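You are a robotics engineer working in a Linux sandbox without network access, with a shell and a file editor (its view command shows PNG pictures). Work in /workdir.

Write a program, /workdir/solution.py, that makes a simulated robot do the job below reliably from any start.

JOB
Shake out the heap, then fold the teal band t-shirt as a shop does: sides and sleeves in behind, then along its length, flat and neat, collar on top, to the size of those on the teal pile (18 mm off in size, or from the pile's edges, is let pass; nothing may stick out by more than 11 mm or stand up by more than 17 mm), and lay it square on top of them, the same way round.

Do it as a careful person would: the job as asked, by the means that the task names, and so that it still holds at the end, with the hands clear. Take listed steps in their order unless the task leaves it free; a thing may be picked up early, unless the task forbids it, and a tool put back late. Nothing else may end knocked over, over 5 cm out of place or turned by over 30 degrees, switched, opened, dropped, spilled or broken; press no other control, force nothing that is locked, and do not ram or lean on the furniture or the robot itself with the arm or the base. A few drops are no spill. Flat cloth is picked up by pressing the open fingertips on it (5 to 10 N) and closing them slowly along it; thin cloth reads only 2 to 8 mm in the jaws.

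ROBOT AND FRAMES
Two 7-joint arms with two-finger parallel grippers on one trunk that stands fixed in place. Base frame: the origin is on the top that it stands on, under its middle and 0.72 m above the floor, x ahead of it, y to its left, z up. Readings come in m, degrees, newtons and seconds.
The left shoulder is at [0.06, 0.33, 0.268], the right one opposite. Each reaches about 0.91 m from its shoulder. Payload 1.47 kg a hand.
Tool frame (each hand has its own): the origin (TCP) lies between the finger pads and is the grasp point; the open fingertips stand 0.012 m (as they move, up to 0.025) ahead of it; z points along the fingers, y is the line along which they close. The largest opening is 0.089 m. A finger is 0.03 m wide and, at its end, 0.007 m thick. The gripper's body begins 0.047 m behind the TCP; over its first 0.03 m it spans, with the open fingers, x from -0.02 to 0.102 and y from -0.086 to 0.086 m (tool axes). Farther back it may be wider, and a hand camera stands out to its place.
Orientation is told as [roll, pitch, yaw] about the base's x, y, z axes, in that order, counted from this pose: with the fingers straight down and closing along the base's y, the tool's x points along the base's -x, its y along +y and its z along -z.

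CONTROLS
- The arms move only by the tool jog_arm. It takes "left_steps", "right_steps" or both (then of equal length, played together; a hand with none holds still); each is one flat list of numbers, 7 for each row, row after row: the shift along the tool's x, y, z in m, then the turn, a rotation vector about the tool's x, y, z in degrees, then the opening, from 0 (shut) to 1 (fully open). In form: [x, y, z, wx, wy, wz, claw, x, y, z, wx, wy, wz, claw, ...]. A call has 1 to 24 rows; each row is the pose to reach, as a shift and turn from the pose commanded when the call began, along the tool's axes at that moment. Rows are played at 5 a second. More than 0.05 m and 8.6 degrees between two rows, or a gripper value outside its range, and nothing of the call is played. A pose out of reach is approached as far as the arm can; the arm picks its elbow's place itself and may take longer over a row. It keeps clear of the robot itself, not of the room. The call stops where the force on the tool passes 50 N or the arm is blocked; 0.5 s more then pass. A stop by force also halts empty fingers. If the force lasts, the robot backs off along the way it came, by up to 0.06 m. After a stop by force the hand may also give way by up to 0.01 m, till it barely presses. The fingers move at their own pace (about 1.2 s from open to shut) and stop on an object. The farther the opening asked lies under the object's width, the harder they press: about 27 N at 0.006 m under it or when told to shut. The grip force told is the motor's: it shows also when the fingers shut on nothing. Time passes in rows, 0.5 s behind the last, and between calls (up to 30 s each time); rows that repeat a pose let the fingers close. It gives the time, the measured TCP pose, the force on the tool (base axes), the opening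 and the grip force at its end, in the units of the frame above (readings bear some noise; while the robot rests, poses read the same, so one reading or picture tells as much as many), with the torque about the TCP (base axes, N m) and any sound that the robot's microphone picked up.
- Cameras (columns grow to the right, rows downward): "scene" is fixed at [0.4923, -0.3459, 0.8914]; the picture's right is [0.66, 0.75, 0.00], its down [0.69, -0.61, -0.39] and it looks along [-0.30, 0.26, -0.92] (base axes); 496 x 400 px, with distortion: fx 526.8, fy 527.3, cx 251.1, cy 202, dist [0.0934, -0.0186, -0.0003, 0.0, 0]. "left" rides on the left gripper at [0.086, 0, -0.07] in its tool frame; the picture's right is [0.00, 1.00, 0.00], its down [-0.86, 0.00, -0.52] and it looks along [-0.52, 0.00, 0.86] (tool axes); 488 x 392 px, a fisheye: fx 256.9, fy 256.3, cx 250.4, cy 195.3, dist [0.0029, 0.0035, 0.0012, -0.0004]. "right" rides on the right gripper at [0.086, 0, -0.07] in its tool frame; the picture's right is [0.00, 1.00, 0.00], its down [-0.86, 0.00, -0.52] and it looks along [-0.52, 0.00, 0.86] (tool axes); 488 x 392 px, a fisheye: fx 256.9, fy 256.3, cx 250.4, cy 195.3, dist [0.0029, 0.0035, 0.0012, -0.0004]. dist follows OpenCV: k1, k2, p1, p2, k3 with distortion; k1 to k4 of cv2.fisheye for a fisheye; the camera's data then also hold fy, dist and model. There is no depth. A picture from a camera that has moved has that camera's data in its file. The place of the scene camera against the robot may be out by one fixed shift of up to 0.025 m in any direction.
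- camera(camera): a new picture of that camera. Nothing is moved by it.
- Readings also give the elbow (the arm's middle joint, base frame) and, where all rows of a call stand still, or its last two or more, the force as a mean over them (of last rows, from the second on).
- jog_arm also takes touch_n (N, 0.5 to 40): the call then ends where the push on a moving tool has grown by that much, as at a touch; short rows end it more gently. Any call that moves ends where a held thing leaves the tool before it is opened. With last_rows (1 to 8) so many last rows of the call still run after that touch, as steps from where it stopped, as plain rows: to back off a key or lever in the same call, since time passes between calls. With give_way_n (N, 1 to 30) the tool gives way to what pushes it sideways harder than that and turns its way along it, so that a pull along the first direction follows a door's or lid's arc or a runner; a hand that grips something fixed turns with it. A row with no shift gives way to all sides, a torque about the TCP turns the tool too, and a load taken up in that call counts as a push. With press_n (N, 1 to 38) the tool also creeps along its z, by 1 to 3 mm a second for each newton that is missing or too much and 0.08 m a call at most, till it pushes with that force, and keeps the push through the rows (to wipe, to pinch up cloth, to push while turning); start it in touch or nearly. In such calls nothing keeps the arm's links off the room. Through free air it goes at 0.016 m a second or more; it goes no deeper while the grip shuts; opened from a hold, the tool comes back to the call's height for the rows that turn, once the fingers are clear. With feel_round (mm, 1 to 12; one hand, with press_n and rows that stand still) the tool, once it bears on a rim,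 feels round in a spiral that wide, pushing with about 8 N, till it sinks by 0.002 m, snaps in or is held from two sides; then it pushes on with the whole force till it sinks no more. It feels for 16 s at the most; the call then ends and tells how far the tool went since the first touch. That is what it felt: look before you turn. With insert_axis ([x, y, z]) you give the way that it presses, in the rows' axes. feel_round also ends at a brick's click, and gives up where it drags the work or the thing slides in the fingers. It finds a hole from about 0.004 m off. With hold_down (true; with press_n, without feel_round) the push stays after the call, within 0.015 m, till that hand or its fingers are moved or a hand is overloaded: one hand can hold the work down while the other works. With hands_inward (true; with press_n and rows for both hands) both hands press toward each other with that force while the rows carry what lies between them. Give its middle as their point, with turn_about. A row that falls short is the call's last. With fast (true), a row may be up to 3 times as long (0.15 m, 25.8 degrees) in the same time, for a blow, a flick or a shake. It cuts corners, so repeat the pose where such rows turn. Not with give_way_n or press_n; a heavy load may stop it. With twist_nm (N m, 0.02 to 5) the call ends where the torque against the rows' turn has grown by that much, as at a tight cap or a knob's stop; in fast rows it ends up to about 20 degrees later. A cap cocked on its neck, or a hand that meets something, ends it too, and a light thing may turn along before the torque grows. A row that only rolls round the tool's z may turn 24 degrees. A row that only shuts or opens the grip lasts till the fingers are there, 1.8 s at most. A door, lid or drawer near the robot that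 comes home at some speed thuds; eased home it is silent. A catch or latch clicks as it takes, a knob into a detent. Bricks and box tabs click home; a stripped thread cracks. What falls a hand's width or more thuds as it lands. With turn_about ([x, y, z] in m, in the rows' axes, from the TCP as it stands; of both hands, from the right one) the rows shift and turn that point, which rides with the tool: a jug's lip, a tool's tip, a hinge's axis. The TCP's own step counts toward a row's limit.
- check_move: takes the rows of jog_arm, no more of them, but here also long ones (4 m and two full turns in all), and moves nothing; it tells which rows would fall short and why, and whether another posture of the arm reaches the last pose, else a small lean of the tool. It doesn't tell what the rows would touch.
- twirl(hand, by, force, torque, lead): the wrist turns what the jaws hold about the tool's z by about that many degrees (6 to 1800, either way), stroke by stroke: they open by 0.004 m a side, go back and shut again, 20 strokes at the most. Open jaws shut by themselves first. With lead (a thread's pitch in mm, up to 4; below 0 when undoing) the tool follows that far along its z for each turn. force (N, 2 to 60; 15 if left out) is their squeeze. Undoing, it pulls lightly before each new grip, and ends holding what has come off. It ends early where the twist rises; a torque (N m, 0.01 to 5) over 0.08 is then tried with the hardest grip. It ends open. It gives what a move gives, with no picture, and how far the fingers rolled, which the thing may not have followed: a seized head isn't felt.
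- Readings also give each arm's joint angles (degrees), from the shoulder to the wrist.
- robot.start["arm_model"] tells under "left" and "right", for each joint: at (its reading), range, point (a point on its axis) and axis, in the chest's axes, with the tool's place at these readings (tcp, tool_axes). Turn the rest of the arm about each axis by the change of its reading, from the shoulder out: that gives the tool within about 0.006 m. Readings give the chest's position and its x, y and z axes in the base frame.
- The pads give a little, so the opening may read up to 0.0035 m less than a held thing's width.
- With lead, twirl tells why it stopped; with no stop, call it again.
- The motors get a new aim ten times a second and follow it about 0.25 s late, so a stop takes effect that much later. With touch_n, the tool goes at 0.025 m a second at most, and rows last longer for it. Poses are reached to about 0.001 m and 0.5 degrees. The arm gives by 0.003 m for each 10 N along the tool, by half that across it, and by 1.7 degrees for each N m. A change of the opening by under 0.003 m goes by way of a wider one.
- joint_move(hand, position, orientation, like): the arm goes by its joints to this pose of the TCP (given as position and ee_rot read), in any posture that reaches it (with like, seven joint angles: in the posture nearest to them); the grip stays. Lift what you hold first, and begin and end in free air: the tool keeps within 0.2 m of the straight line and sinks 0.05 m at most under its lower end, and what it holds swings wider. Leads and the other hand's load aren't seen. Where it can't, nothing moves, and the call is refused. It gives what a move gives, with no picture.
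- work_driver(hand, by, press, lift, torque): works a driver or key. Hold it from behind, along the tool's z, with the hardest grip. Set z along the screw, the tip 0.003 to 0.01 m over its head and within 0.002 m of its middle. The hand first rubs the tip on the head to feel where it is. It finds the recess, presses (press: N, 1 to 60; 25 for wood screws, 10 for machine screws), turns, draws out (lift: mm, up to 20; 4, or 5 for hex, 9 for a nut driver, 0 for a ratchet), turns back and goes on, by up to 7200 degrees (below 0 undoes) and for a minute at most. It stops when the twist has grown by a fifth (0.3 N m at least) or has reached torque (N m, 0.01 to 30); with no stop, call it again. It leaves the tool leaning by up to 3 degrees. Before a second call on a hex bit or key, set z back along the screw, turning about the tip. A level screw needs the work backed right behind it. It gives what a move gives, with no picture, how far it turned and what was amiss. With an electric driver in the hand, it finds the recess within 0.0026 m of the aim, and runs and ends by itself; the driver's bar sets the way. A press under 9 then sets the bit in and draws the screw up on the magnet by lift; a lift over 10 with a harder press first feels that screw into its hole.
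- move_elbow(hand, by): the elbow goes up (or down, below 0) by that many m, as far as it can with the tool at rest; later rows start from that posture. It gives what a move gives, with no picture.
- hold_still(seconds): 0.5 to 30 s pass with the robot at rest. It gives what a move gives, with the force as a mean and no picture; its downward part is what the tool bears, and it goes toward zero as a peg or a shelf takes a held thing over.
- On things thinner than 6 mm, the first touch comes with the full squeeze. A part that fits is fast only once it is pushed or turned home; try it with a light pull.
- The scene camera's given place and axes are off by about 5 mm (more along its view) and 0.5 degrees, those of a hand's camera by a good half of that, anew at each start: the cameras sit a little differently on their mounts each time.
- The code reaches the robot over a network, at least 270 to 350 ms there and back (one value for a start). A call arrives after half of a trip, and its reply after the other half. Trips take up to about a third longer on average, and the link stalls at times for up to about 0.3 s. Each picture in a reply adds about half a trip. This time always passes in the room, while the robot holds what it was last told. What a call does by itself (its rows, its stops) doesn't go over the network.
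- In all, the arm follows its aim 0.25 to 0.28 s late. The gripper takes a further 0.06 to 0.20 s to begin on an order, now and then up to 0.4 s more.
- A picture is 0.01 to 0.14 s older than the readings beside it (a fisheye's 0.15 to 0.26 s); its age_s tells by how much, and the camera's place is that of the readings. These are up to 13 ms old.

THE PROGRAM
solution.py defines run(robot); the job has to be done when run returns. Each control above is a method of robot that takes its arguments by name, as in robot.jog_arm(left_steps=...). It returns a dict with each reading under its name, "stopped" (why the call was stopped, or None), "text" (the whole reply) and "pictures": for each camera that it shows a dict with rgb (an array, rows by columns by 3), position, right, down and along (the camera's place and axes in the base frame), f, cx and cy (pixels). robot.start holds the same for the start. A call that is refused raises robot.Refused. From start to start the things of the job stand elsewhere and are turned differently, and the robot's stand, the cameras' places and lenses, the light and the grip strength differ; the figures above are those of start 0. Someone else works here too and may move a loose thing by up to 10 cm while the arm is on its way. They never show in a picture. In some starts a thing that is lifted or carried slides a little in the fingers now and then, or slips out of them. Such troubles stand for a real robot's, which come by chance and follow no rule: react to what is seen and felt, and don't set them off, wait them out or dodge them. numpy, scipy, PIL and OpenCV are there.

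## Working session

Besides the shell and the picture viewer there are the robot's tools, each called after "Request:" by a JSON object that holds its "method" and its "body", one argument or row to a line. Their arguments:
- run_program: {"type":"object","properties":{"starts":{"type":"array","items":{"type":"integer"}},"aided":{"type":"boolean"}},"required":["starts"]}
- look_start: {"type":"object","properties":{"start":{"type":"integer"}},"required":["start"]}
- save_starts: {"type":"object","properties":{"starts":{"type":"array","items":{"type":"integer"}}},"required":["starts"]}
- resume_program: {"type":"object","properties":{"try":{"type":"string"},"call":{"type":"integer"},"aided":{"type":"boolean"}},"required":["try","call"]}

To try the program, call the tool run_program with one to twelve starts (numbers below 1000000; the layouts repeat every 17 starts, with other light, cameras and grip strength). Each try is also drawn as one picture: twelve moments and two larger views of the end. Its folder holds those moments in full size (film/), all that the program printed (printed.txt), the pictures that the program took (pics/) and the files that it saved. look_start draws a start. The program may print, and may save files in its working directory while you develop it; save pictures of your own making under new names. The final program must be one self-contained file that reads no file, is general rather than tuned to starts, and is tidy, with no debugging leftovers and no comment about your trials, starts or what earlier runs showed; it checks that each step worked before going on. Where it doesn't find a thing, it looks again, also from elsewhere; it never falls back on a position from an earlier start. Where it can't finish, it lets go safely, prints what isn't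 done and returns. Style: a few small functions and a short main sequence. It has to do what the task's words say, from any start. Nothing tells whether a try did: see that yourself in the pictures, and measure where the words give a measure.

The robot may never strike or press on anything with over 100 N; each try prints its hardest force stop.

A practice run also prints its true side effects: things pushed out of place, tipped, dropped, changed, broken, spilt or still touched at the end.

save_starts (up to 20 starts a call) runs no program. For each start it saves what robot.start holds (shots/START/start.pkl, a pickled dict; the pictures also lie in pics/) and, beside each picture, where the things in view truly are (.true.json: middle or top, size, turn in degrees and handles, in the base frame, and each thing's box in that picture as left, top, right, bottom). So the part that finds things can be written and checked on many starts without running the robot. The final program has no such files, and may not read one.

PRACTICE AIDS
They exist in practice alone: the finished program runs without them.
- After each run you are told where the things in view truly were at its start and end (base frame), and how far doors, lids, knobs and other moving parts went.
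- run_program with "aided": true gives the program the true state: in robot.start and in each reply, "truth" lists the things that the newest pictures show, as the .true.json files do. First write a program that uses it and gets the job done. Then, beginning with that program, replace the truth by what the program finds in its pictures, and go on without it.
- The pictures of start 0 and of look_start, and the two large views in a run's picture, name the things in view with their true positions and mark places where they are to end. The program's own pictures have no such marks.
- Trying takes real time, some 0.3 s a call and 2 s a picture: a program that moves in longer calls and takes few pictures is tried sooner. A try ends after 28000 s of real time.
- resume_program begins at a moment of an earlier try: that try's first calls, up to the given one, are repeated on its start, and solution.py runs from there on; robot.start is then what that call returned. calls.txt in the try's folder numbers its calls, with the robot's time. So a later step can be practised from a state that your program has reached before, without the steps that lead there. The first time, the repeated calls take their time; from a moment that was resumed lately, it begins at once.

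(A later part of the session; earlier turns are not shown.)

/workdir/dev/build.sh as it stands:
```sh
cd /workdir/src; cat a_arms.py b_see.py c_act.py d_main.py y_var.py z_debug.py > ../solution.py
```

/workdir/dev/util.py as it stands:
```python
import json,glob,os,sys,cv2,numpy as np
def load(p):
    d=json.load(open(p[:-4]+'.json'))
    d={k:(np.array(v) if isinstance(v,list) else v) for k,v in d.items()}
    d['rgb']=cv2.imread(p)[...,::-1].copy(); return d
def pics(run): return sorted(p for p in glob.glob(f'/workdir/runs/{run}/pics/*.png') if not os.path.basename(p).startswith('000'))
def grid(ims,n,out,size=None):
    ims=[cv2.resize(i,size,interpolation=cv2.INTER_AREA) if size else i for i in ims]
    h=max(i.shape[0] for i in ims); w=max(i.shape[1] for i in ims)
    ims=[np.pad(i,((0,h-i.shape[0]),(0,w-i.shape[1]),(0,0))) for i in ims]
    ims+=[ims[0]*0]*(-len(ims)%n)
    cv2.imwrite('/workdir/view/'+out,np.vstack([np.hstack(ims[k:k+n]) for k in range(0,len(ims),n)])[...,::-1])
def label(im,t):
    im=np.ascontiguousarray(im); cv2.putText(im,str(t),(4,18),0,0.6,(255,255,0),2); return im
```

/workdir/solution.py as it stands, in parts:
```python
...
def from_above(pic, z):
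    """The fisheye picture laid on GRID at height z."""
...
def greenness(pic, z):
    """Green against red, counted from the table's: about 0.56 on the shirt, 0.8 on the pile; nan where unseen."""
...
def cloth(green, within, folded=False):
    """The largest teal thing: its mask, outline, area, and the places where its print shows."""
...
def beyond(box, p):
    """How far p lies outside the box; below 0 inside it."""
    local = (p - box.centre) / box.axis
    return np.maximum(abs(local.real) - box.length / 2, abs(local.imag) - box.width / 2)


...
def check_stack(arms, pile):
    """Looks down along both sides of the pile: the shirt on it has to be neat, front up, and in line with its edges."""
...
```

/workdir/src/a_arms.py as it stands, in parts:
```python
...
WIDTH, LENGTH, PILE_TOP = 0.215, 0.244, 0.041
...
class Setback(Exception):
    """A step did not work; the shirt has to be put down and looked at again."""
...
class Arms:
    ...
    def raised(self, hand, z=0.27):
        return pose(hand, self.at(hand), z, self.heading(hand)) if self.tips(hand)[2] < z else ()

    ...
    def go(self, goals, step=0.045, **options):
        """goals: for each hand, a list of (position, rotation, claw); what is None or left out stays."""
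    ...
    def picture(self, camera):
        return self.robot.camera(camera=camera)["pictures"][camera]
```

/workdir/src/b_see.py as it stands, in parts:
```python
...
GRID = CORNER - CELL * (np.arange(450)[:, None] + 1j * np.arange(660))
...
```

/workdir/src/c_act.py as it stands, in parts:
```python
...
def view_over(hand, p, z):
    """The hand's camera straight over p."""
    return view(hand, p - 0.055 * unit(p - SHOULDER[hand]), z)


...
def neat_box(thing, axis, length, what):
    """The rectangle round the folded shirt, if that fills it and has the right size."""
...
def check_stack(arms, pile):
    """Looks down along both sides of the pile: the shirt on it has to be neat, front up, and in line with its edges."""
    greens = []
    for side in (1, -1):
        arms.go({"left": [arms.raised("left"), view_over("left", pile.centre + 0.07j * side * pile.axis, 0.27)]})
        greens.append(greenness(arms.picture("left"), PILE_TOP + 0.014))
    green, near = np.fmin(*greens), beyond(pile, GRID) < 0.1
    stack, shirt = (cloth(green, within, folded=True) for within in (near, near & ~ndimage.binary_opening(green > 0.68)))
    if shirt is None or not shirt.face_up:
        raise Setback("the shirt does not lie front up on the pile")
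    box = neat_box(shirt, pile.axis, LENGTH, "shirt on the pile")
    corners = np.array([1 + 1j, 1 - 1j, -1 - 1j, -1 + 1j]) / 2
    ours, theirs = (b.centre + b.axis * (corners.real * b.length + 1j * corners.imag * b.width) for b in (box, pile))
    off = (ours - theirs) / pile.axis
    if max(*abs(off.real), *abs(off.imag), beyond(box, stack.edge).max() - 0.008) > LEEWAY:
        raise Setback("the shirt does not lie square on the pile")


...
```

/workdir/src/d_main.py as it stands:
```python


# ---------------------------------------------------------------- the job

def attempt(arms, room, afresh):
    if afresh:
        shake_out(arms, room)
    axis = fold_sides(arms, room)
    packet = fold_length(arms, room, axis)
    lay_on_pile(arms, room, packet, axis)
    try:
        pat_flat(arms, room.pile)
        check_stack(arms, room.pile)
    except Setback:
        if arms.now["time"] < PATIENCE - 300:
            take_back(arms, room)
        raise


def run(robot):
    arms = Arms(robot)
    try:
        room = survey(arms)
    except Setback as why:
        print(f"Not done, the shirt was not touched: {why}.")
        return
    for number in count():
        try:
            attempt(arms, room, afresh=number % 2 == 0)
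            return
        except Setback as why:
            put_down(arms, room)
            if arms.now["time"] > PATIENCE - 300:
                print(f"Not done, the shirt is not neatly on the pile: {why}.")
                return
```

View /workdir/view/a.png

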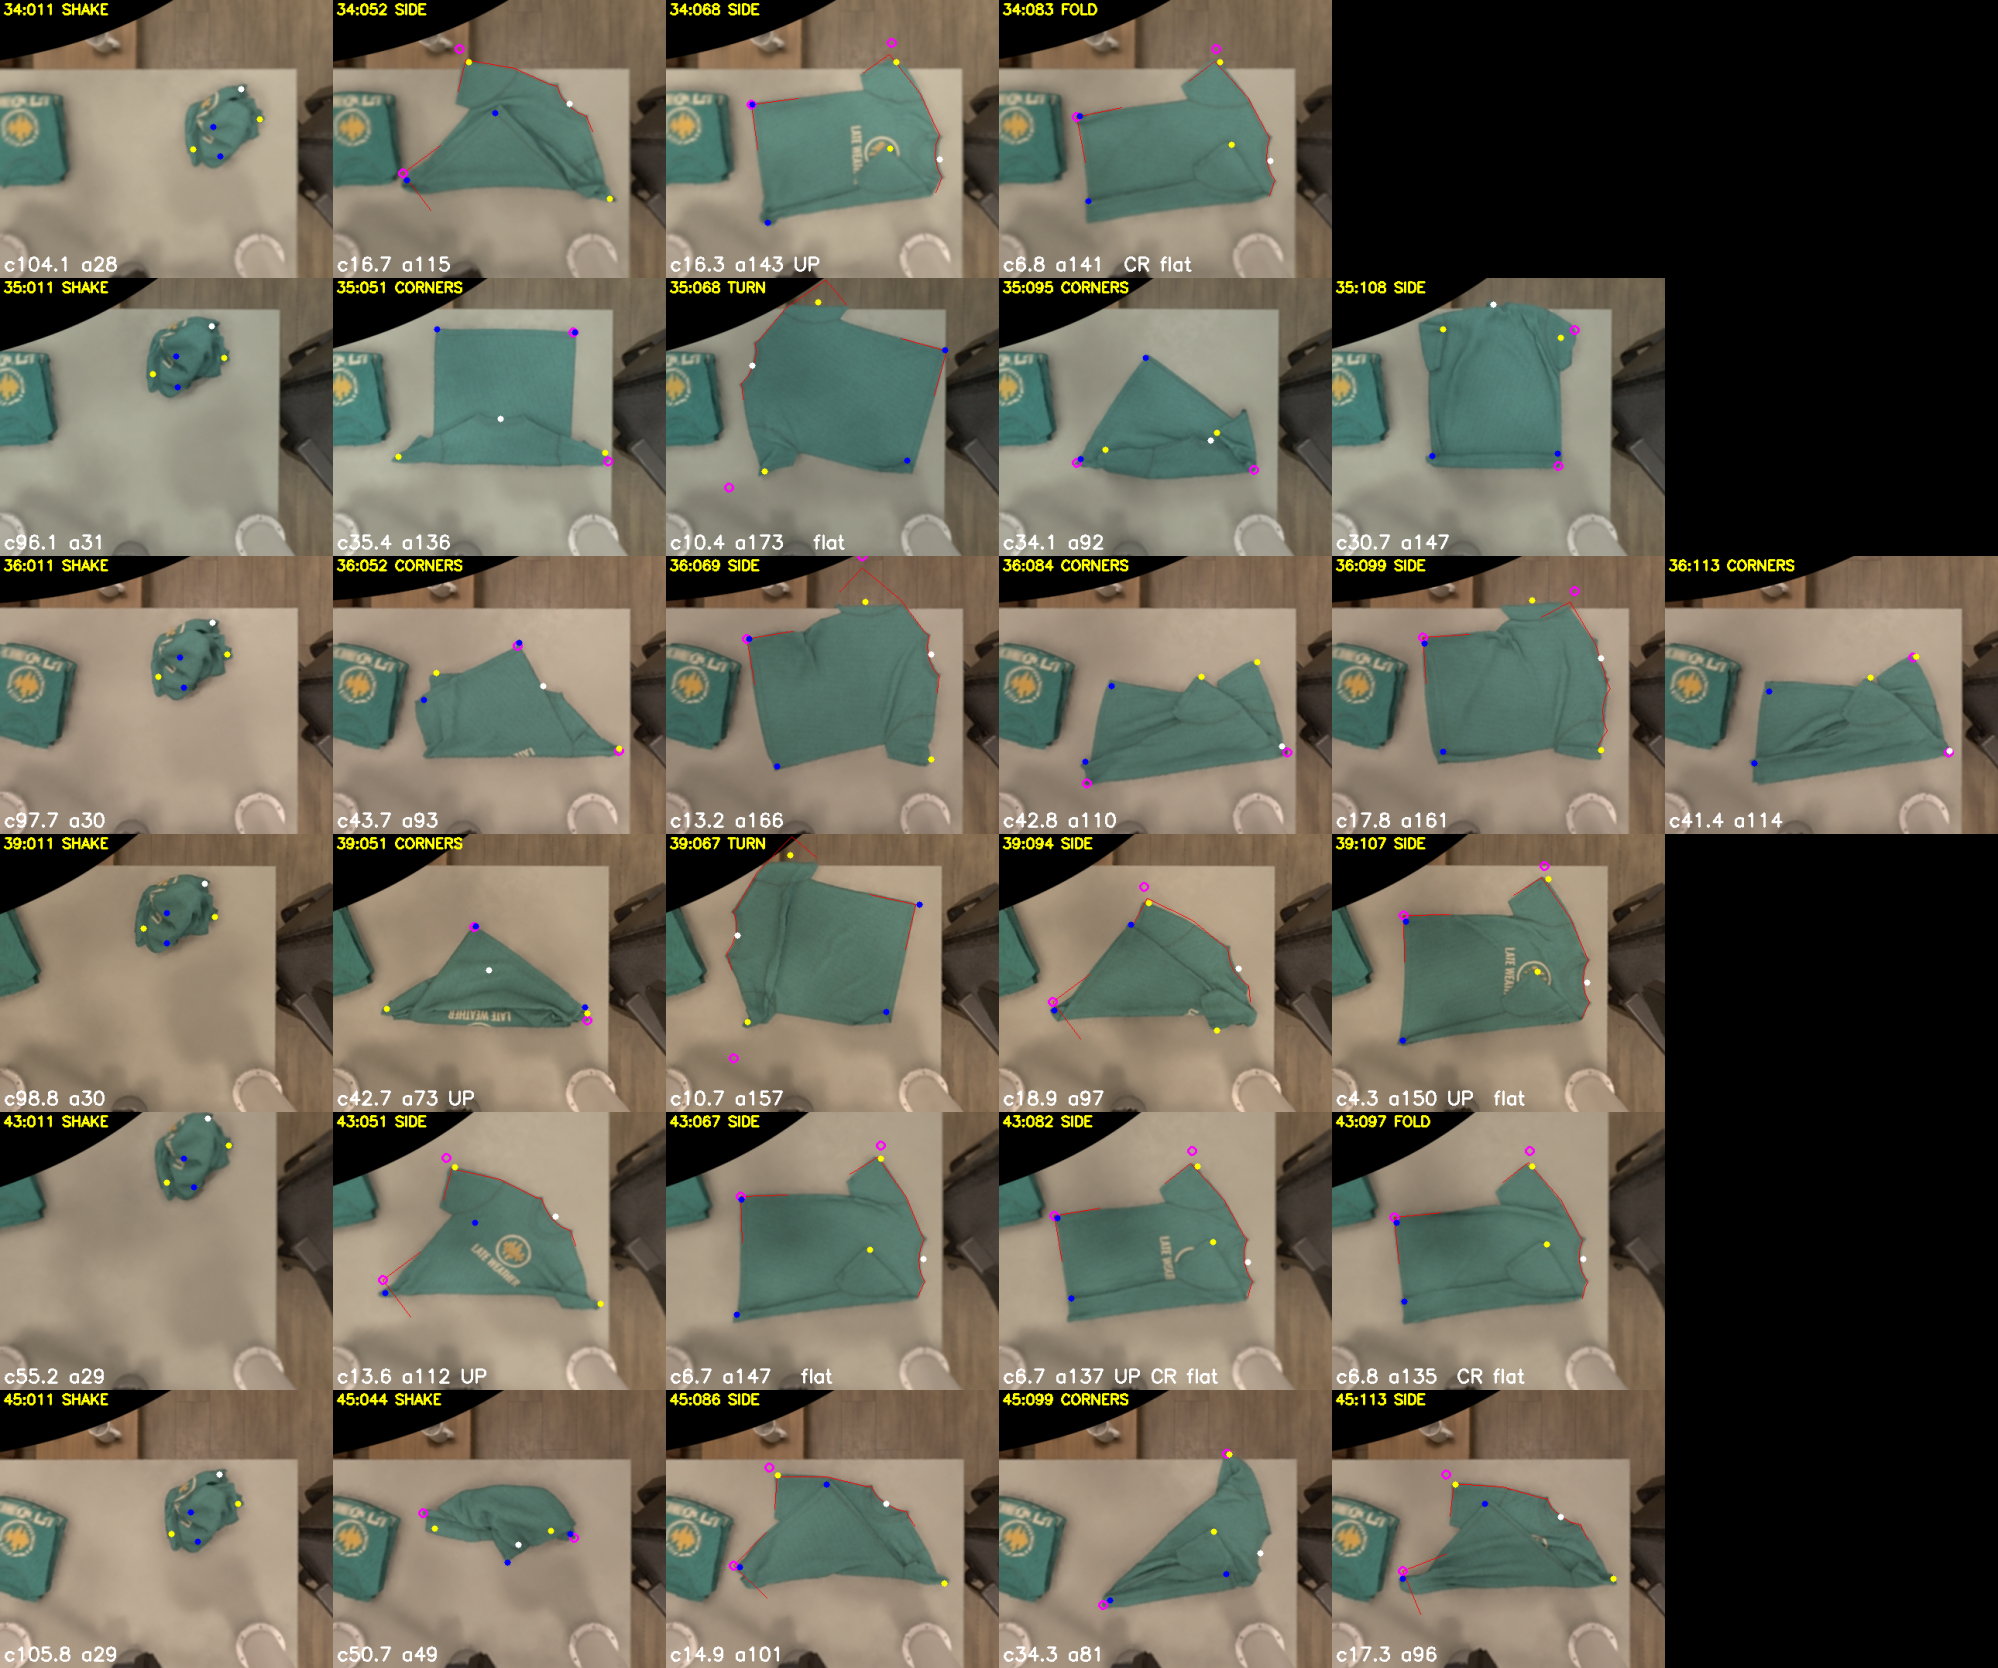

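```bash
cd /workdir/dev && for s in 34 43 47; do grep -E "camera|STRIP|PACKET|STACK|ROOM|truth|pile" ../runs/022_start$s/log.txt | tail -16 | cut -c1-330; ls ../runs/022_start$s/pics | grep png | tail -8 | tr '\n' ' '; echo; done
```

```text
PACKET {'centre': (0.2918+0.0077j), 'axis': (0.1564-0.9877j), 'length': 0.2407, 'width': 0.2186} beyond 0.0005 fill 0.999
  [2022] t=-1.0 #76 camera  {'camera': 'left'} 
     truth {'centre': [0.295, -0.01, 0.012], 'corners': [[0.204, -0.124, 0.013], [0.414, -0.09, 0.024], [0.382, 0.137, 0.003], [0.161, 0.104, 0.002]], 'top_z': 0.037, 'own_corners': [[0.22, 0.111, 0.017], [0.325, 0.125, 0.014], [0.3, -0.032, 0.005], [0.34, 0.013, 0.014]], 'lies_open': 0.29, 'neck': [0.283, 0.097, 0.006]}
  [2215] t=-1.0 #80 camera  {'camera': 'right'} 
     truth {'centre': [0.294, -0.029, 0.056], 'corners': [[0.201, -0.124, 0.028], [0.409, -0.098, 0.014], [0.378, 0.09, 0.099], [0.169, 0.06, 0.109]], 'top_z': 0.116, 'own_corners': [[0.216, 0.066, 0.092], [0.336, 0.081, 0.091], [0.295, -0.028, 0.031], [0.342, -0.019, 0.076]], 'lies_open': 0.23, 'neck': [0.289, 0.051, 0.096]}
  [2471] t=-1.0 #86 camera  {'camera': 'left'} 
     truth {'centre': [0.389, 0.269, 0.053], 'corners': [[0.476, 0.157, 0.05], [0.495, 0.37, 0.067], [0.266, 0.38, 0.047], [0.256, 0.164, 0.039]], 'top_z': 0.077, 'own_corners': [[0.257, 0.211, 0.055], [0.269, 0.329, 0.055], [0.415, 0.261, 0.047], [0.386, 0.312, 0.054]], 'lies_open': 0.29, 'neck': [0.284, 0.281, 0.047]}
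STACK {'centre': (0.3786+0.2679j), 'axis': (0.9981-0.061j), 'length': 0.2351, 'width': 0.2232} green 0.54 [-0.1172  0.1288 -0.116   0.11  ]
  [2476] t=-1.0 #88 camera  {'camera': 'left'} 
     truth {'centre': [0.389, 0.269, 0.053], 'corners': [[0.476, 0.157, 0.05], [0.495, 0.37, 0.067], [0.266, 0.38, 0.047], [0.256, 0.164, 0.039]], 'top_z': 0.077, 'own_corners': [[0.257, 0.211, 0.055], [0.269, 0.329, 0.055], [0.415, 0.261, 0.047], [0.386, 0.312, 0.054]], 'lies_open': 0.29, 'neck': [0.284, 0.281, 0.047]}
  [2479] t=-1.0 #90 camera  {'camera': 'left'} 
     truth {'centre': [0.389, 0.269, 0.053], 'corners': [[0.476, 0.157, 0.05], [0.495, 0.37, 0.067], [0.266, 0.38, 0.047], [0.256, 0.164, 0.039]], 'top_z': 0.077, 'own_corners': [[0.257, 0.211, 0.055], [0.269, 0.329, 0.055], [0.415, 0.261, 0.047], [0.386, 0.312, 0.054]], 'lies_open': 0.29, 'neck': [0.284, 0.281, 0.047]}
  [2553] t=-1.0 #94 camera  {'camera': 'left'} 
     truth {'centre': [0.389, 0.269, 0.052], 'corners': [[0.479, 0.158, 0.048], [0.498, 0.367, 0.046], [0.266, 0.38, 0.047], [0.256, 0.164, 0.038]], 'top_z': 0.073, 'own_corners': [[0.257, 0.211, 0.055], [0.269, 0.329, 0.055], [0.415, 0.261, 0.047], [0.385, 0.312, 0.054]], 'lies_open': 0.29, 'neck': [0.284, 0.28, 0.047]}
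  [2557] t=-1.0 #96 camera  {'camera': 'left'} 
     truth {'centre': [0.389, 0.269, 0.052], 'corners': [[0.479, 0.158, 0.048], [0.498, 0.367, 0.046], [0.266, 0.38, 0.047], [0.256, 0.164, 0.038]], 'top_z': 0.073, 'own_corners': [[0.257, 0.211, 0.055], [0.269, 0.329, 0.055], [0.415, 0.261, 0.047], [0.385, 0.312, 0.054]], 'lies_open': 0.29, 'neck': [0.284, 0.28, 0.047]}
098_right.png 100_left.png 105_right.png 112_left.png 115_left.png 117_left.png 122_left.png 124_left.png 
PACKET {'centre': (0.3239+0.0547j), 'axis': (0.1478-0.989j), 'length': 0.2293, 'width': 0.2214} beyond 0.0015 fill 0.987
  [2388] t=-1.0 #88 camera  {'camera': 'left'} 
     truth {'centre': [0.326, 0.044, 0.012], 'corners': [[0.234, -0.079, 0.009], [0.439, -0.036, 0.023], [0.419, 0.179, 0.011], [0.194, 0.147, 0.004]], 'top_z': 0.043, 'own_corners': [[0.256, 0.158, 0.008], [0.39, 0.171, 0.017], [0.302, 0.045, 0.005], [0.37, 0.074, 0.011]], 'lies_open': 0.29, 'neck': [0.303, 0.144, 0.006]}
  [2553] t=-1.0 #92 camera  {'camera': 'right'} 
     truth {'centre': [0.329, 0.025, 0.06], 'corners': [[0.235, -0.076, 0.016], [0.442, -0.04, 0.021], [0.414, 0.137, 0.1], [0.208, 0.111, 0.097]], 'top_z': 0.121, 'own_corners': [[0.262, 0.114, 0.084], [0.398, 0.129, 0.102], [0.311, 0.035, 0.064], [0.37, 0.041, 0.084]], 'lies_open': 0.23, 'neck': [0.303, 0.107, 0.094]}
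  [2739] t=-1.0 #99 camera  {'camera': 'left'} 
     truth {'centre': [0.547, 0.342, 0.054], 'corners': [[0.461, 0.215, 0.043], [0.67, 0.258, 0.059], [0.62, 0.463, 0.065], [0.403, 0.424, 0.044]], 'top_z': 0.083, 'own_corners': [[0.446, 0.268, 0.048], [0.414, 0.401, 0.057], [0.541, 0.33, 0.055], [0.531, 0.38, 0.056]], 'lies_open': 0.29, 'neck': [0.447, 0.304, 0.048]}
STACK {'centre': (0.5363+0.3381j), 'axis': (0.9781+0.2079j), 'length': 0.227, 'width': 0.2345} green 0.54 [-0.1137  0.1137 -0.1216  0.1196]
  [2743] t=-1.0 #101 camera  {'camera': 'left'} 
     truth {'centre': [0.547, 0.342, 0.054], 'corners': [[0.461, 0.215, 0.043], [0.67, 0.258, 0.059], [0.62, 0.463, 0.065], [0.403, 0.424, 0.044]], 'top_z': 0.083, 'own_corners': [[0.446, 0.268, 0.048], [0.414, 0.401, 0.057], [0.541, 0.33, 0.055], [0.531, 0.38, 0.056]], 'lies_open': 0.29, 'neck': [0.447, 0.304, 0.048]}
  [2747] t=-1.0 #103 camera  {'camera': 'left'} 
     truth {'centre': [0.547, 0.342, 0.054], 'corners': [[0.461, 0.215, 0.043], [0.67, 0.258, 0.059], [0.62, 0.463, 0.065], [0.403, 0.424, 0.044]], 'top_z': 0.083, 'own_corners': [[0.446, 0.268, 0.048], [0.414, 0.401, 0.057], [0.541, 0.33, 0.055], [0.531, 0.38, 0.056]], 'lies_open': 0.29, 'neck': [0.447, 0.304, 0.048]}
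  [2776] t=-1.0 #107 camera  {'camera': 'left'} 
     truth {'centre': [0.548, 0.342, 0.053], 'corners': [[0.461, 0.215, 0.043], [0.673, 0.258, 0.055], [0.623, 0.463, 0.057], [0.403, 0.424, 0.043]], 'top_z': 0.076, 'own_corners': [[0.446, 0.268, 0.048], [0.414, 0.401, 0.057], [0.541, 0.33, 0.055], [0.531, 0.38, 0.056]], 'lies_open': 0.29, 'neck': [0.447, 0.304, 0.048]}
  [2779] t=-1.0 #109 camera  {'camera': 'left'} 
     truth {'centre': [0.548, 0.342, 0.053], 'corners': [[0.461, 0.215, 0.043], [0.673, 0.258, 0.055], [0.623, 0.463, 0.057], [0.403, 0.424, 0.043]], 'top_z': 0.076, 'own_corners': [[0.446, 0.268, 0.048], [0.414, 0.401, 0.057], [0.541, 0.33, 0.055], [0.531, 0.38, 0.056]], 'lies_open': 0.29, 'neck': [0.447, 0.304, 0.048]}
112_right.png 114_left.png 119_right.png 127_left.png 129_left.png 131_left.png 136_left.png 138_left.png 
PACKET {'centre': (0.3095+0.0629j), 'axis': (0.0872-0.9962j), 'length': 0.2321, 'width': 0.2218} beyond 0.0013 fill 0.991
  [2723] t=-1.0 #100 camera  {'camera': 'left'} 
     truth {'centre': [0.31, 0.056, 0.012], 'corners': [[0.207, -0.058, 0.008], [0.418, -0.04, 0.022], [0.409, 0.179, 0.004], [0.186, 0.155, 0.002]], 'top_z': 0.042, 'own_corners': [[0.248, 0.166, 0.011], [0.355, 0.173, 0.014], [0.29, 0.061, 0.005], [0.346, 0.084, 0.013]], 'lies_open': 0.29, 'neck': [0.304, 0.16, 0.007]}
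  [2820] t=-1.0 #104 camera  {'camera': 'right'} 
     truth {'centre': [0.312, 0.034, 0.067], 'corners': [[0.205, -0.049, 0.009], [0.424, -0.035, 0.021], [0.408, 0.145, 0.1], [0.193, 0.114, 0.103]], 'top_z': 0.124, 'own_corners': [[0.244, 0.123, 0.091], [0.367, 0.135, 0.091], [0.292, 0.037, 0.073], [0.348, 0.052, 0.093]], 'lies_open': 0.22, 'neck': [0.31, 0.12, 0.099]}
  [3040] t=-1.0 #111 camera  {'camera': 'left'} 
     truth {'centre': [0.541, 0.356, 0.053], 'corners': [[0.474, 0.217, 0.052], [0.664, 0.271, 0.045], [0.607, 0.487, 0.065], [0.403, 0.429, 0.043]], 'top_z': 0.078, 'own_corners': [[0.452, 0.269, 0.051], [0.414, 0.384, 0.05], [0.539, 0.336, 0.046], [0.514, 0.382, 0.052]], 'lies_open': 0.28, 'neck': [0.437, 0.331, 0.049]}
STACK {'centre': (0.5309+0.356j), 'axis': (0.9659+0.2588j), 'length': 0.2254, 'width': 0.2253} green 0.54 [-0.1188  0.1103 -0.1098  0.1195]
  [3044] t=-1.0 #113 camera  {'camera': 'left'} 
     truth {'centre': [0.541, 0.356, 0.053], 'corners': [[0.474, 0.217, 0.052], [0.664, 0.271, 0.045], [0.607, 0.487, 0.065], [0.403, 0.429, 0.043]], 'top_z': 0.078, 'own_corners': [[0.452, 0.269, 0.051], [0.414, 0.384, 0.05], [0.539, 0.336, 0.046], [0.514, 0.382, 0.052]], 'lies_open': 0.28, 'neck': [0.437, 0.331, 0.049]}
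  [3048] t=-1.0 #115 camera  {'camera': 'left'} 
     truth {'centre': [0.541, 0.356, 0.053], 'corners': [[0.474, 0.217, 0.052], [0.664, 0.271, 0.045], [0.607, 0.487, 0.065], [0.403, 0.429, 0.043]], 'top_z': 0.078, 'own_corners': [[0.452, 0.269, 0.051], [0.414, 0.384, 0.05], [0.539, 0.336, 0.046], [0.514, 0.382, 0.052]], 'lies_open': 0.28, 'neck': [0.437, 0.331, 0.049]}
  [3076] t=-1.0 #119 camera  {'camera': 'left'} 
     truth {'centre': [0.542, 0.356, 0.052], 'corners': [[0.474, 0.217, 0.052], [0.664, 0.272, 0.045], [0.611, 0.489, 0.042], [0.403, 0.429, 0.041]], 'top_z': 0.077, 'own_corners': [[0.452, 0.269, 0.051], [0.414, 0.384, 0.05], [0.539, 0.336, 0.046], [0.514, 0.383, 0.052]], 'lies_open': 0.28, 'neck': [0.437, 0.331, 0.049]}
  [3080] t=-1.0 #121 camera  {'camera': 'left'} 
     truth {'centre': [0.542, 0.356, 0.052], 'corners': [[0.474, 0.217, 0.052], [0.664, 0.272, 0.045], [0.611, 0.489, 0.042], [0.403, 0.429, 0.041]], 'top_z': 0.077, 'own_corners': [[0.452, 0.269, 0.051], [0.414, 0.384, 0.05], [0.539, 0.336, 0.046], [0.514, 0.383, 0.052]], 'lies_open': 0.28, 'neck': [0.437, 0.331, 0.049]}
125_right.png 127_left.png 132_right.png 140_left.png 142_left.png 144_left.png 149_left.png 151_left.png 
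```

```bash
cd /workdir/dev && cat > stk.py <<'EOF'
import sys; sys.path[:0]=['/workdir/dev','/workdir']
from util import *
import solution as S
from types import SimpleNamespace as NS
def px(z): c=(S.CORNER-z)/S.CELL; return np.array([c.imag,c.real]).T
ims=[]
for run,c,yaw in (('022_start34',.367+.267j,93),('022_start43',.54+.341j,106),('022_start47',.541+.345j,107)):
    ps=[load(p) for p in pics(run)[-2:]]; it=iter(ps)
    pile=NS(centre=c,axis=np.exp(1j*np.radians(yaw-90)),length=S.LENGTH,width=S.WIDTH)
    arms=NS(go=lambda *a:None,raised=lambda h:(),picture=lambda h:next(it))
    print([p['position'] for p in ps])
    try: S.check_stack(arms,pile)
    except S.Setback as e: pass
    gs=[S.greenness(p,S.PILE_TOP+0.014) for p in ps]; g=np.fmin(*gs); near=S.beyond(pile,S.GRID)<0.1
    sh=S.cloth(g,near&~S.ndimage.binary_opening(g>0.68),True); st=S.cloth(g,near,True)
    x,y=px(c).astype(int)
    for im in [S.from_above(p,S.PILE_TOP+0.014) for p in ps]+[cv2.applyColorMap((np.nan_to_num(g).clip(0,1)*255).astype('u1'),cv2.COLORMAP_JET)[...,::-1]]:
        im=cv2.resize(im[y-90:y+90,x-90:x+90],None,fx=3,fy=3,interpolation=cv2.INTER_CUBIC)
        for t,col in ((sh,(255,0,0)),(st,(255,255,255))): cv2.polylines(im,[((px(t.edge)-[x-90,y-90]+.33)*3).astype('i4')],1,col,1)
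        ims.append(im)
grid(ims,3,'a.png')
EOF
python3 stk.py
```

```text
[array([0.3616, 0.1865, 0.3058]), array([0.3968, 0.3552, 0.3151])]
STACK {'centre': (0.3787+0.2687j), 'axis': (0.9976-0.0698j), 'length': 0.2322, 'width': 0.2222} beyond 0.0022 fill 0.980 [213, 220, 222, 222, 222, 221, 216]
SETBACK the shirt does not lie square on the pile
[array([0.5501, 0.2601, 0.3096]), array([0.548 , 0.4213, 0.3105])]
STACK {'centre': (0.5369+0.3377j), 'axis': (0.9833+0.1822j), 'length': 0.2258, 'width': 0.2335} beyond 0.0015 fill 0.940 [220, 232, 235, 234, 232, 225, 213]
SETBACK the shirt on the pile is not neat
[array([0.5511, 0.2699, 0.3101]), array([0.541 , 0.4292, 0.3078])]
STACK {'centre': (0.5315+0.354j), 'axis': (0.9659+0.2588j), 'length': 0.2226, 'width': 0.2219} beyond 0.0008 fill 0.980 [219, 221, 222, 222, 222, 221, 218]
SETBACK the shirt on the pile is not neat
```

View /workdir/view/a.png

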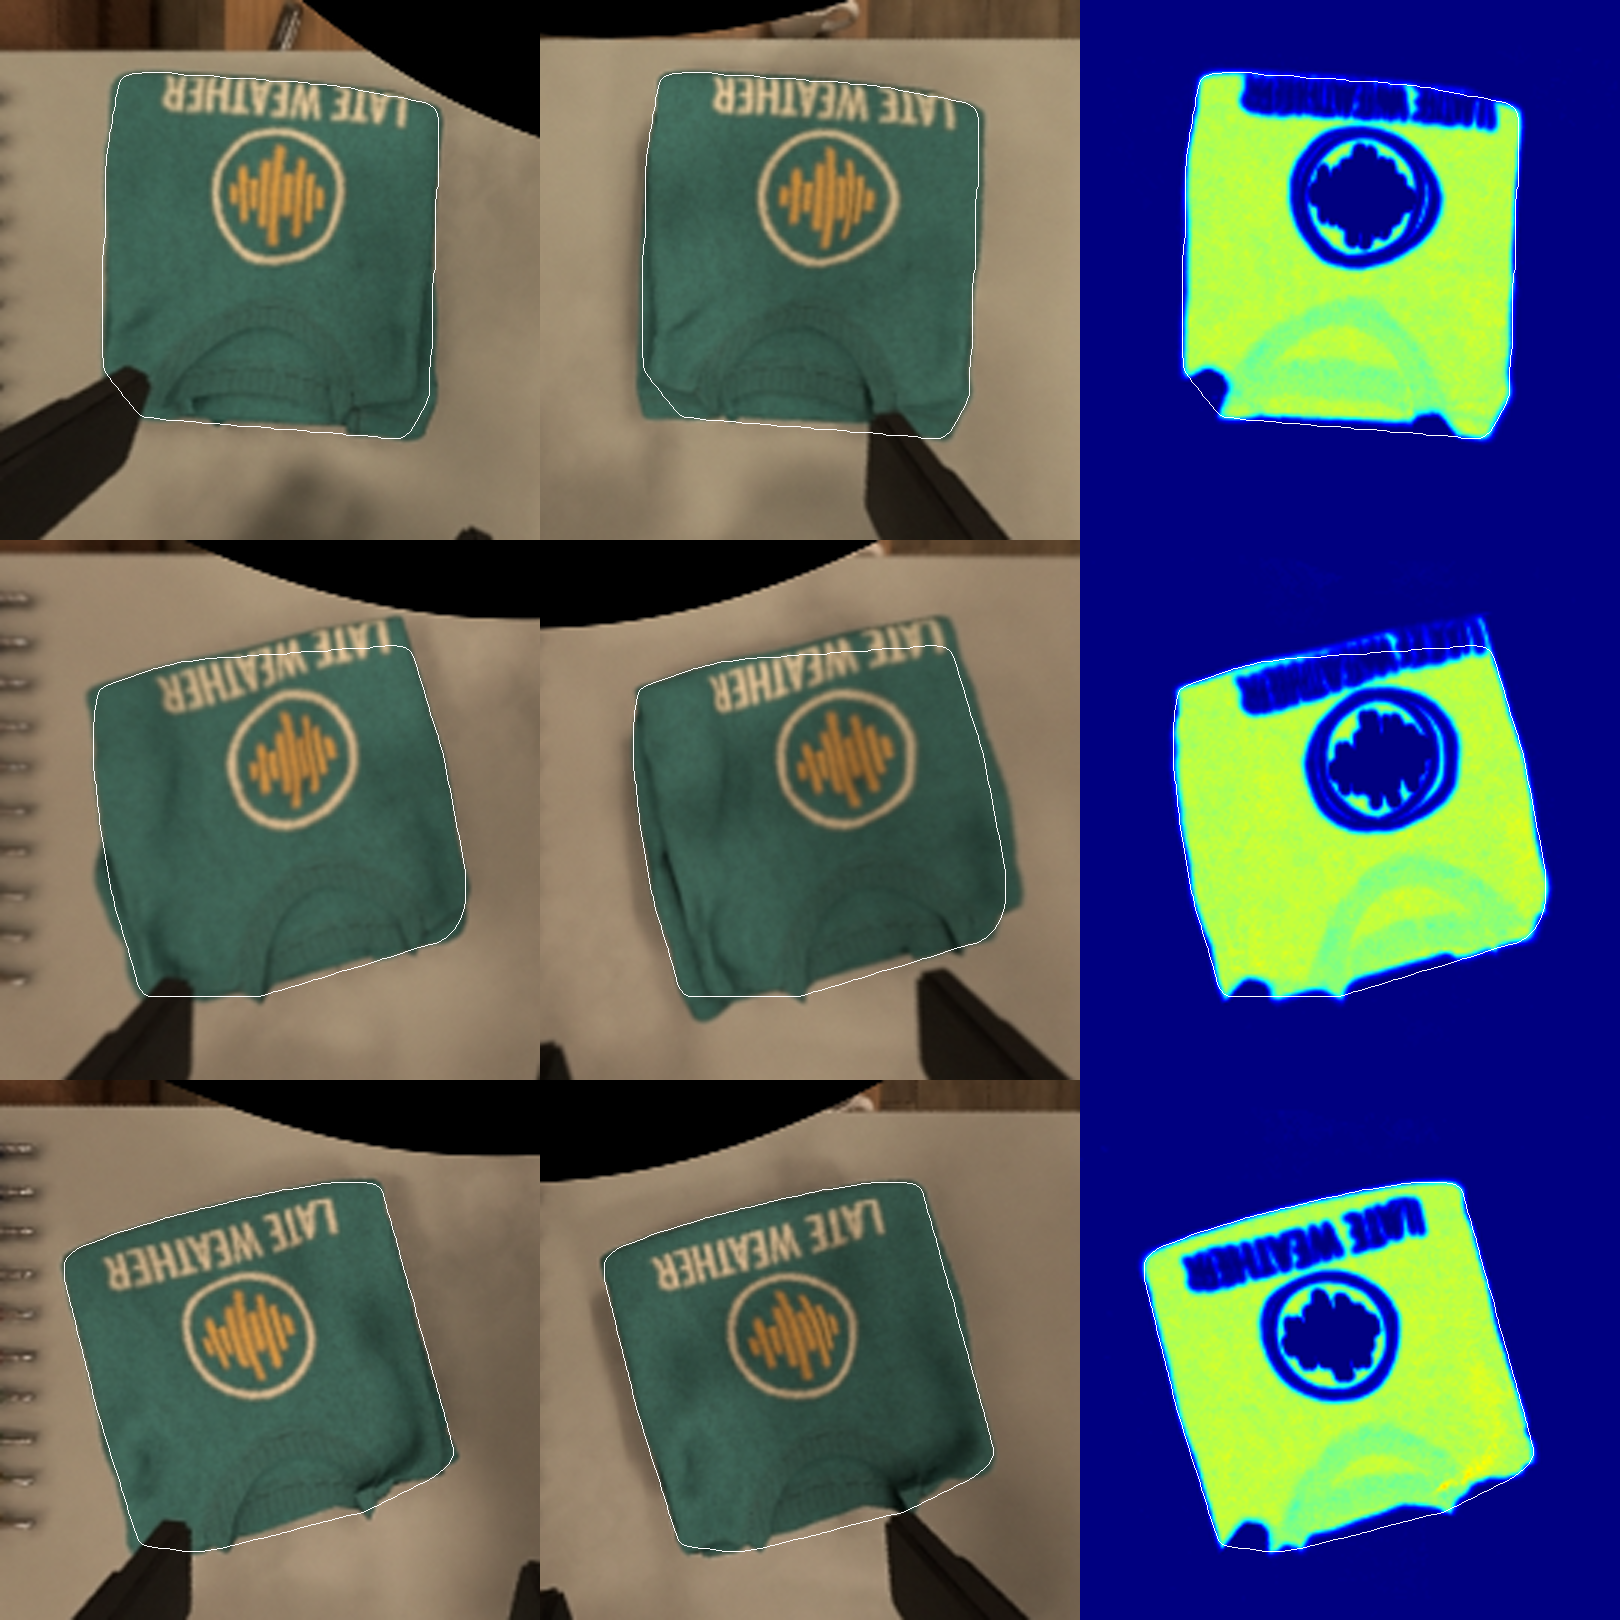

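```bash
cd /workdir && python3 - <<'EOF'
p='src/c_act.py'; s=open(p).read()
a=s.index('    greens = []\n'); b=s.index('    box = neat_box(shirt, pile.axis')
s=s[:a]+'''    masks = [beyond(pile, GRID) < 0.1] * 2
    for side in (1, -1):
        arms.go({"left": [arms.raised("left"), view_over("left", pile.centre + (0.07j * side - 0.03) * pile.axis, 0.29)]})
        green = greenness(arms.picture("left"), PILE_TOP + 0.014)
        stack, shirt = (cloth(green, within, folded=True) for within in (masks[0], masks[1] & ~ndimage.binary_opening(green > 0.68)))
        if shirt is None or not shirt.face_up:
            raise Setback("the shirt does not lie front up on the pile")
        masks = stack.mask, shirt.mask
'''+s[b:]
open(p,'w').write(s)
EOF
sh dev/build.sh; cd dev; python3 stk.py; cd ..; for s in 1 2 5 7 8 11 12 16; do echo == $s; python3 dev/dry.py $s 2>&1 | grep -v "arms close call 6[4-7]" | tr '\n' ';'; echo; done
```

```text
[array([0.3616, 0.1865, 0.3058]), array([0.3968, 0.3552, 0.3151])]
STACK {'centre': (0.3787+0.2686j), 'axis': (0.9976-0.0698j), 'length': 0.2327, 'width': 0.2244} beyond 0.0012 fill 0.975 [213, 221, 223, 225, 224, 221, 216]
SETBACK the shirt does not lie square on the pile
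[array([0.5501, 0.2601, 0.3096]), array([0.548 , 0.4213, 0.3105])]
STACK {'centre': (0.5393+0.3384j), 'axis': (0.9744+0.225j), 'length': 0.2285, 'width': 0.2342} beyond 0.0015 fill 0.958 [225, 233, 236, 235, 233, 226, 213]
SETBACK the shirt on the pile is not neat
[array([0.5511, 0.2699, 0.3101]), array([0.541 , 0.4292, 0.3078])]
STACK {'centre': (0.5317+0.3535j), 'axis': (0.9703+0.2419j), 'length': 0.2228, 'width': 0.2246} beyond 0.0004 fill 0.975 [220, 222, 224, 224, 223, 222, 220]
SETBACK the shirt on the pile is not neat
== 1
SHAKE call 2 t 3;CORNERS call 27 t 68;CORNERS call 37 t 94;SIDE call 48 t 123;FOLD call 58 t 147;STRIP beyond 0.0043 fill 1.000 call 63 t 162;PACKET beyond 0.0000 fill 1.018 call 68 t 178;PAT call 76 t 203;STACK beyond 0.0004 fill 1.010 call 80 t 218;DONE call 80 t 218;time 217.99999999999997;
== 2
SHAKE call 2 t 3;CORNERS call 27 t 68;CORNERS call 37 t 94;SIDE call 48 t 123;FOLD call 58 t 148;STRIP beyond 0.0033 fill 1.000 call 63 t 163;PACKET beyond 0.0000 fill 1.018 call 68 t 179;PAT call 76 t 203;STACK beyond 0.0001 fill 1.014 call 80 t 218;DONE call 80 t 218;time 218.2;
== 5
SHAKE call 2 t 3;CORNERS call 27 t 68;CORNERS call 37 t 94;SIDE call 48 t 123;FOLD call 58 t 147;STRIP beyond 0.0039 fill 0.999 call 63 t 162;PACKET beyond 0.0000 fill 1.018 call 68 t 178;PAT call 77 t 205;STACK beyond 0.0002 fill 1.012 call 81 t 220;DONE call 81 t 220;time 219.85000000000002;
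== 7
SHAKE call 2 t 3;CORNERS call 27 t 68;CORNERS call 37 t 94;SIDE call 48 t 123;FOLD call 58 t 147;STRIP beyond 0.0029 fill 0.998 call 63 t 162;PACKET beyond 0.0000 fill 1.018 call 68 t 178;PAT call 76 t 203;STACK beyond 0.0003 fill 1.013 call 80 t 218;DONE call 80 t 218;time 217.8;
== 8
SHAKE call 2 t 3;CORNERS call 27 t 68;CORNERS call 37 t 94;SIDE call 48 t 123;FOLD call 58 t 147;STRIP beyond 0.0043 fill 0.999 call 63 t 162;  !! arms close call 68 row 6 0.015 [0.42 0.2  0.33] [0.28 0.11 0.31];PACKET beyond 0.0000 fill 1.018 call 68 t 178;PAT call 76 t 203;STACK beyond 0.0005 fill 1.011 call 80 t 217;DONE call 80 t 217;time 217.40000000000003;
== 11
SHAKE call 2 t 3;CORNERS call 27 t 68;CORNERS call 37 t 94;SIDE call 48 t 123;FOLD call 58 t 148;STRIP beyond 0.0038 fill 0.999 call 63 t 162;PACKET beyond 0.0000 fill 1.018 call 68 t 179;PAT call 76 t 203;STACK beyond 0.0052 fill 0.951 call 80 t 218;SETBACK the shirt on the pile is not neat call 80 t 218;Not done, the shirt is not neatly on the pile: the shirt on the pile is not neat.;time 223.35;
== 12
SHAKE call 2 t 3;CORNERS call 27 t 68;CORNERS call 37 t 94;SIDE call 48 t 124;FOLD call 58 t 148;STRIP beyond 0.0035 fill 0.999 call 63 t 163;PACKET beyond 0.0000 fill 1.018 call 68 t 179;PAT call 76 t 205;STACK beyond 0.0049 fill 0.968 call 80 t 220;SETBACK the shirt on the pile is not neat call 80 t 220;Not done, the shirt is not neatly on the pile: the shirt on the pile is not neat.;time 224.94999999999996;
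== 16
SHAKE call 2 t 3;CORNERS call 27 t 69;CORNERS call 37 t 95;SIDE call 48 t 124;FOLD call 58 t 148;STRIP beyond 0.0034 fill 1.000 call 63 t 163;PACKET beyond 0.0000 fill 1.018 call 68 t 179;PAT call 76 t 204;STACK beyond 0.0054 fill 0.963 call 80 t 219;DONE call 80 t 219;time 218.59999999999997;
```

```bash
cd /workdir && sed -i 's/view_over("left", pile.centre + (0.07j \* side - 0.03) \* pile.axis, 0.29)/view_over("left", pile.centre + 0.08j * side * pile.axis, 0.36)/' src/c_act.py && sh dev/build.sh && cat > /tmp/v.py <<'EOF'
import sys; sys.path[:0]=['/workdir/dev','/workdir']
import numpy as np, solution as S
LAY = {0:(.54,-.43,.367+.267j,93),4:(.6,-.53,.358+.209j,105),9:(.74,-.37,.54+.341j,106),11:(.59,-.43,.317+.296j,74),12:(.605,-.43,.345+.251j,99),14:(.74,-.37,.557+.3j,97),16:(.545,-.48,.319+.206j,75)}
for k,(far,right,c,yaw) in LAY.items():
    a=np.exp(1j*np.radians(yaw-90))
    for p,z in ((c+.08j*a,.36),(c-.08j*a,.36),(c,.4)):
        at,R,_=S.view_over('left',p,z); cam=at+R.apply([.086,0,-.07]); right,down,along=R.apply([[0,1,0],[-.8557,0,-.5175],[-.5175,0,.8557]])
        e=c+a*np.array([.122+.11j,.122,.122-.11j,-.122+.11j,-.122-.11j]); rays=np.c_[e.real,e.imag,0*e.real+.055]-cam
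        x,y,d=rays@right,rays@down,rays@along; r=np.hypot(x,y); t=np.arctan2(r,d)
        print(k,'cam off',np.round((complex(*cam[:2])-c)/a,3),round(cam[2],3),'rows',(y*t/r*256+195).round(), 'finger row',round(np.arctan2(.086*.8557-.082*.5175,.086*.5175+.082*.8557)*256+195))
EOF
python3 /tmp/v.py
```

```text
0 cam off (0.008+0.08j) 0.471 rows [ 45.  47.  55. 191. 192.] finger row 263
0 cam off (0.005-0.083j) 0.472 rows [117.  82.  49. 233. 179.] finger row 263
0 cam off (0.005-0.001j) 0.512 rows [ 75.  57.  44. 200. 172.] finger row 263
4 cam off (0.016+0.073j) 0.466 rows [ 43.  15.  -4. 176. 129.] finger row 263
4 cam off (0.004-0.084j) 0.472 rows [158. 110.  59. 246. 160.] finger row 263
4 cam off (0.004-0.003j) 0.512 rows [108.  69.  33. 209. 141.] finger row 263
9 cam off (0.006+0.08j) 0.472 rows [ 51.  46.  48. 195. 185.] finger row 263
9 cam off (0.005-0.082j) 0.472 rows [107.  76.  48. 228. 182.] finger row 263
9 cam off (0.005-0.001j) 0.512 rows [ 75.  57.  43. 200. 172.] finger row 263
11 cam off (0.015+0.087j) 0.466 rows [ 27.  58.  92. 162. 211.] finger row 263
11 cam off (0.024-0.084j) 0.46 rows [ 45.  25.  11. 179. 159.] finger row 263
11 cam off (0.026+0.004j) 0.499 rows [  9.  15.  29. 144. 160.] finger row 263
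12 cam off (0.02+0.077j) 0.463 rows [ 25.  15.  14. 170. 154.] finger row 263
12 cam off (0.004-0.083j) 0.472 rows [137.  95.  53. 241. 170.] finger row 263
12 cam off (0.01-0.005j) 0.509 rows [ 79.  50.  26. 196. 149.] finger row 263
14 cam off (0.006+0.08j) 0.472 rows [ 49.  49.  55. 195. 192.] finger row 263
14 cam off (0.005-0.082j) 0.472 rows [ 98.  71.  47. 223. 185.] finger row 263
14 cam off (0.005-0.001j) 0.512 rows [ 70.  56.  47. 197. 177.] finger row 263
16 cam off (0.015+0.081j) 0.467 rows [ 30.  38.  53. 176. 188.] finger row 263
16 cam off (0.005-0.082j) 0.472 rows [111.  79.  48. 230. 181.] finger row 263
16 cam off (0.013-0.002j) 0.508 rows [ 56.  41.  32. 184. 164.] finger row 263
```

```bash
cd /workdir && sed -i 's/pile.centre + 0.08j \* side \* pile.axis, 0.36)/pile.centre + 0.07j * side * pile.axis, 0.32)/; s/p - 0.055 \* unit(p - SHOULDER\[hand\]), z)/p - 0.03 * unit(p - SHOULDER[hand]), z)/' src/c_act.py && sh dev/build.sh && sed -i 's/\.08j\*a,\.36/.07j*a,.32/g' /tmp/v.py && python3 /tmp/v.py; for s in 4 11 12 16 14; do python3 dev/dry.py $s 2>&1 | grep -v "arms close call 6[4-7]" | tr '\n' ';'; echo; done
```

```text
0 cam off (0.031+0.069j) 0.432 rows [ 59.  58.  63. 217. 212.] finger row 263
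0 cam off (0.027-0.083j) 0.432 rows [126.  89.  54. 252. 199.] finger row 263
0 cam off (0.03-0.008j) 0.512 rows [ 88.  70.  56. 212. 185.] finger row 263
4 cam off (0.028+0.057j) 0.432 rows [ 79.  46.  21. 220. 163.] finger row 263
4 cam off (0.021-0.092j) 0.432 rows [171. 119.  64. 265. 177.] finger row 263
4 cam off (0.024-0.018j) 0.512 rows [121.  82.  46. 221. 154.] finger row 263
9 cam off (0.03+0.067j) 0.432 rows [ 62.  54.  54. 219. 204.] finger row 263
9 cam off (0.028-0.082j) 0.432 rows [117.  84.  54. 248. 202.] finger row 263
9 cam off (0.03-0.008j) 0.512 rows [ 88.  70.  56. 212. 185.] finger row 263
11 cam off (0.03+0.083j) 0.431 rows [ 50.  82. 115. 199. 245.] finger row 263
11 cam off (0.04-0.075j) 0.427 rows [ 67.  49.  38. 212. 198.] finger row 263
11 cam off (0.04+0.006j) 0.507 rows [ 44.  51.  63. 176. 192.] finger row 263
12 cam off (0.034+0.063j) 0.43 rows [ 58.  44.  38. 214. 189.] finger row 263
12 cam off (0.025-0.088j) 0.432 rows [148. 103.  58. 260. 189.] finger row 263
12 cam off (0.028-0.013j) 0.512 rows [102.  74.  50. 218. 172.] finger row 263
14 cam off (0.031+0.069j) 0.432 rows [ 59.  57.  62. 217. 211.] finger row 263
14 cam off (0.029-0.08j) 0.432 rows [107.  79.  53. 243. 206.] finger row 263
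14 cam off (0.03-0.006j) 0.512 rows [ 83.  69.  60. 209. 190.] finger row 263
16 cam off (0.031+0.072j) 0.432 rows [ 56.  62.  74. 215. 221.] finger row 263
16 cam off (0.028-0.082j) 0.432 rows [119.  86.  54. 249. 201.] finger row 263
16 cam off (0.03-0.006j) 0.512 rows [ 83.  69.  60. 210. 189.] finger row 263
SHAKE call 2 t 3;CORNERS call 27 t 68;CORNERS call 37 t 95;SIDE call 48 t 124;FOLD call 58 t 148;STRIP beyond 0.0037 fill 0.998 call 63 t 163;PACKET beyond 0.0000 fill 1.014 call 68 t 180;PAT call 76 t 205;STACK beyond 0.0003 fill 1.013 call 80 t 220;DONE call 80 t 220;time 220.20000000000002;
SHAKE call 2 t 3;CORNERS call 27 t 68;CORNERS call 37 t 94;SIDE call 48 t 123;FOLD call 58 t 148;STRIP beyond 0.0038 fill 0.999 call 63 t 163;PACKET beyond 0.0000 fill 1.015 call 68 t 179;PAT call 76 t 203;STACK beyond 0.0001 fill 1.014 call 80 t 218;DONE call 80 t 218;time 218.0;
SHAKE call 2 t 3;CORNERS call 27 t 68;CORNERS call 37 t 94;SIDE call 48 t 124;FOLD call 58 t 148;STRIP beyond 0.0038 fill 0.999 call 63 t 163;PACKET beyond 0.0000 fill 1.016 call 68 t 180;PAT call 76 t 205;STACK beyond 0.0003 fill 1.012 call 80 t 220;DONE call 80 t 220;time 219.59999999999997;
SHAKE call 2 t 3;CORNERS call 27 t 69;CORNERS call 37 t 95;SIDE call 48 t 123;FOLD call 58 t 148;STRIP beyond 0.0029 fill 1.000 call 63 t 162;PACKET beyond 0.0000 fill 1.015 call 68 t 179;PAT call 76 t 203;STACK beyond 0.0002 fill 1.013 call 80 t 218;DONE call 80 t 218;time 218.40000000000003;
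SHAKE call 2 t 3;CORNERS call 27 t 68;CORNERS call 37 t 95;SIDE call 48 t 123;FOLD call 58 t 147;STRIP beyond 0.0031 fill 1.000 call 63 t 162;  !! arms close call 68 row 6 0.017 [0.42 0.16 0.33] [0.28 0.07 0.31];PACKET beyond 0.0000 fill 1.016 call 68 t 178;PAT call 77 t 206;STACK beyond 0.0004 fill 1.012 call 81 t 221;DONE call 81 t 221;time 220.65000000000003;
```

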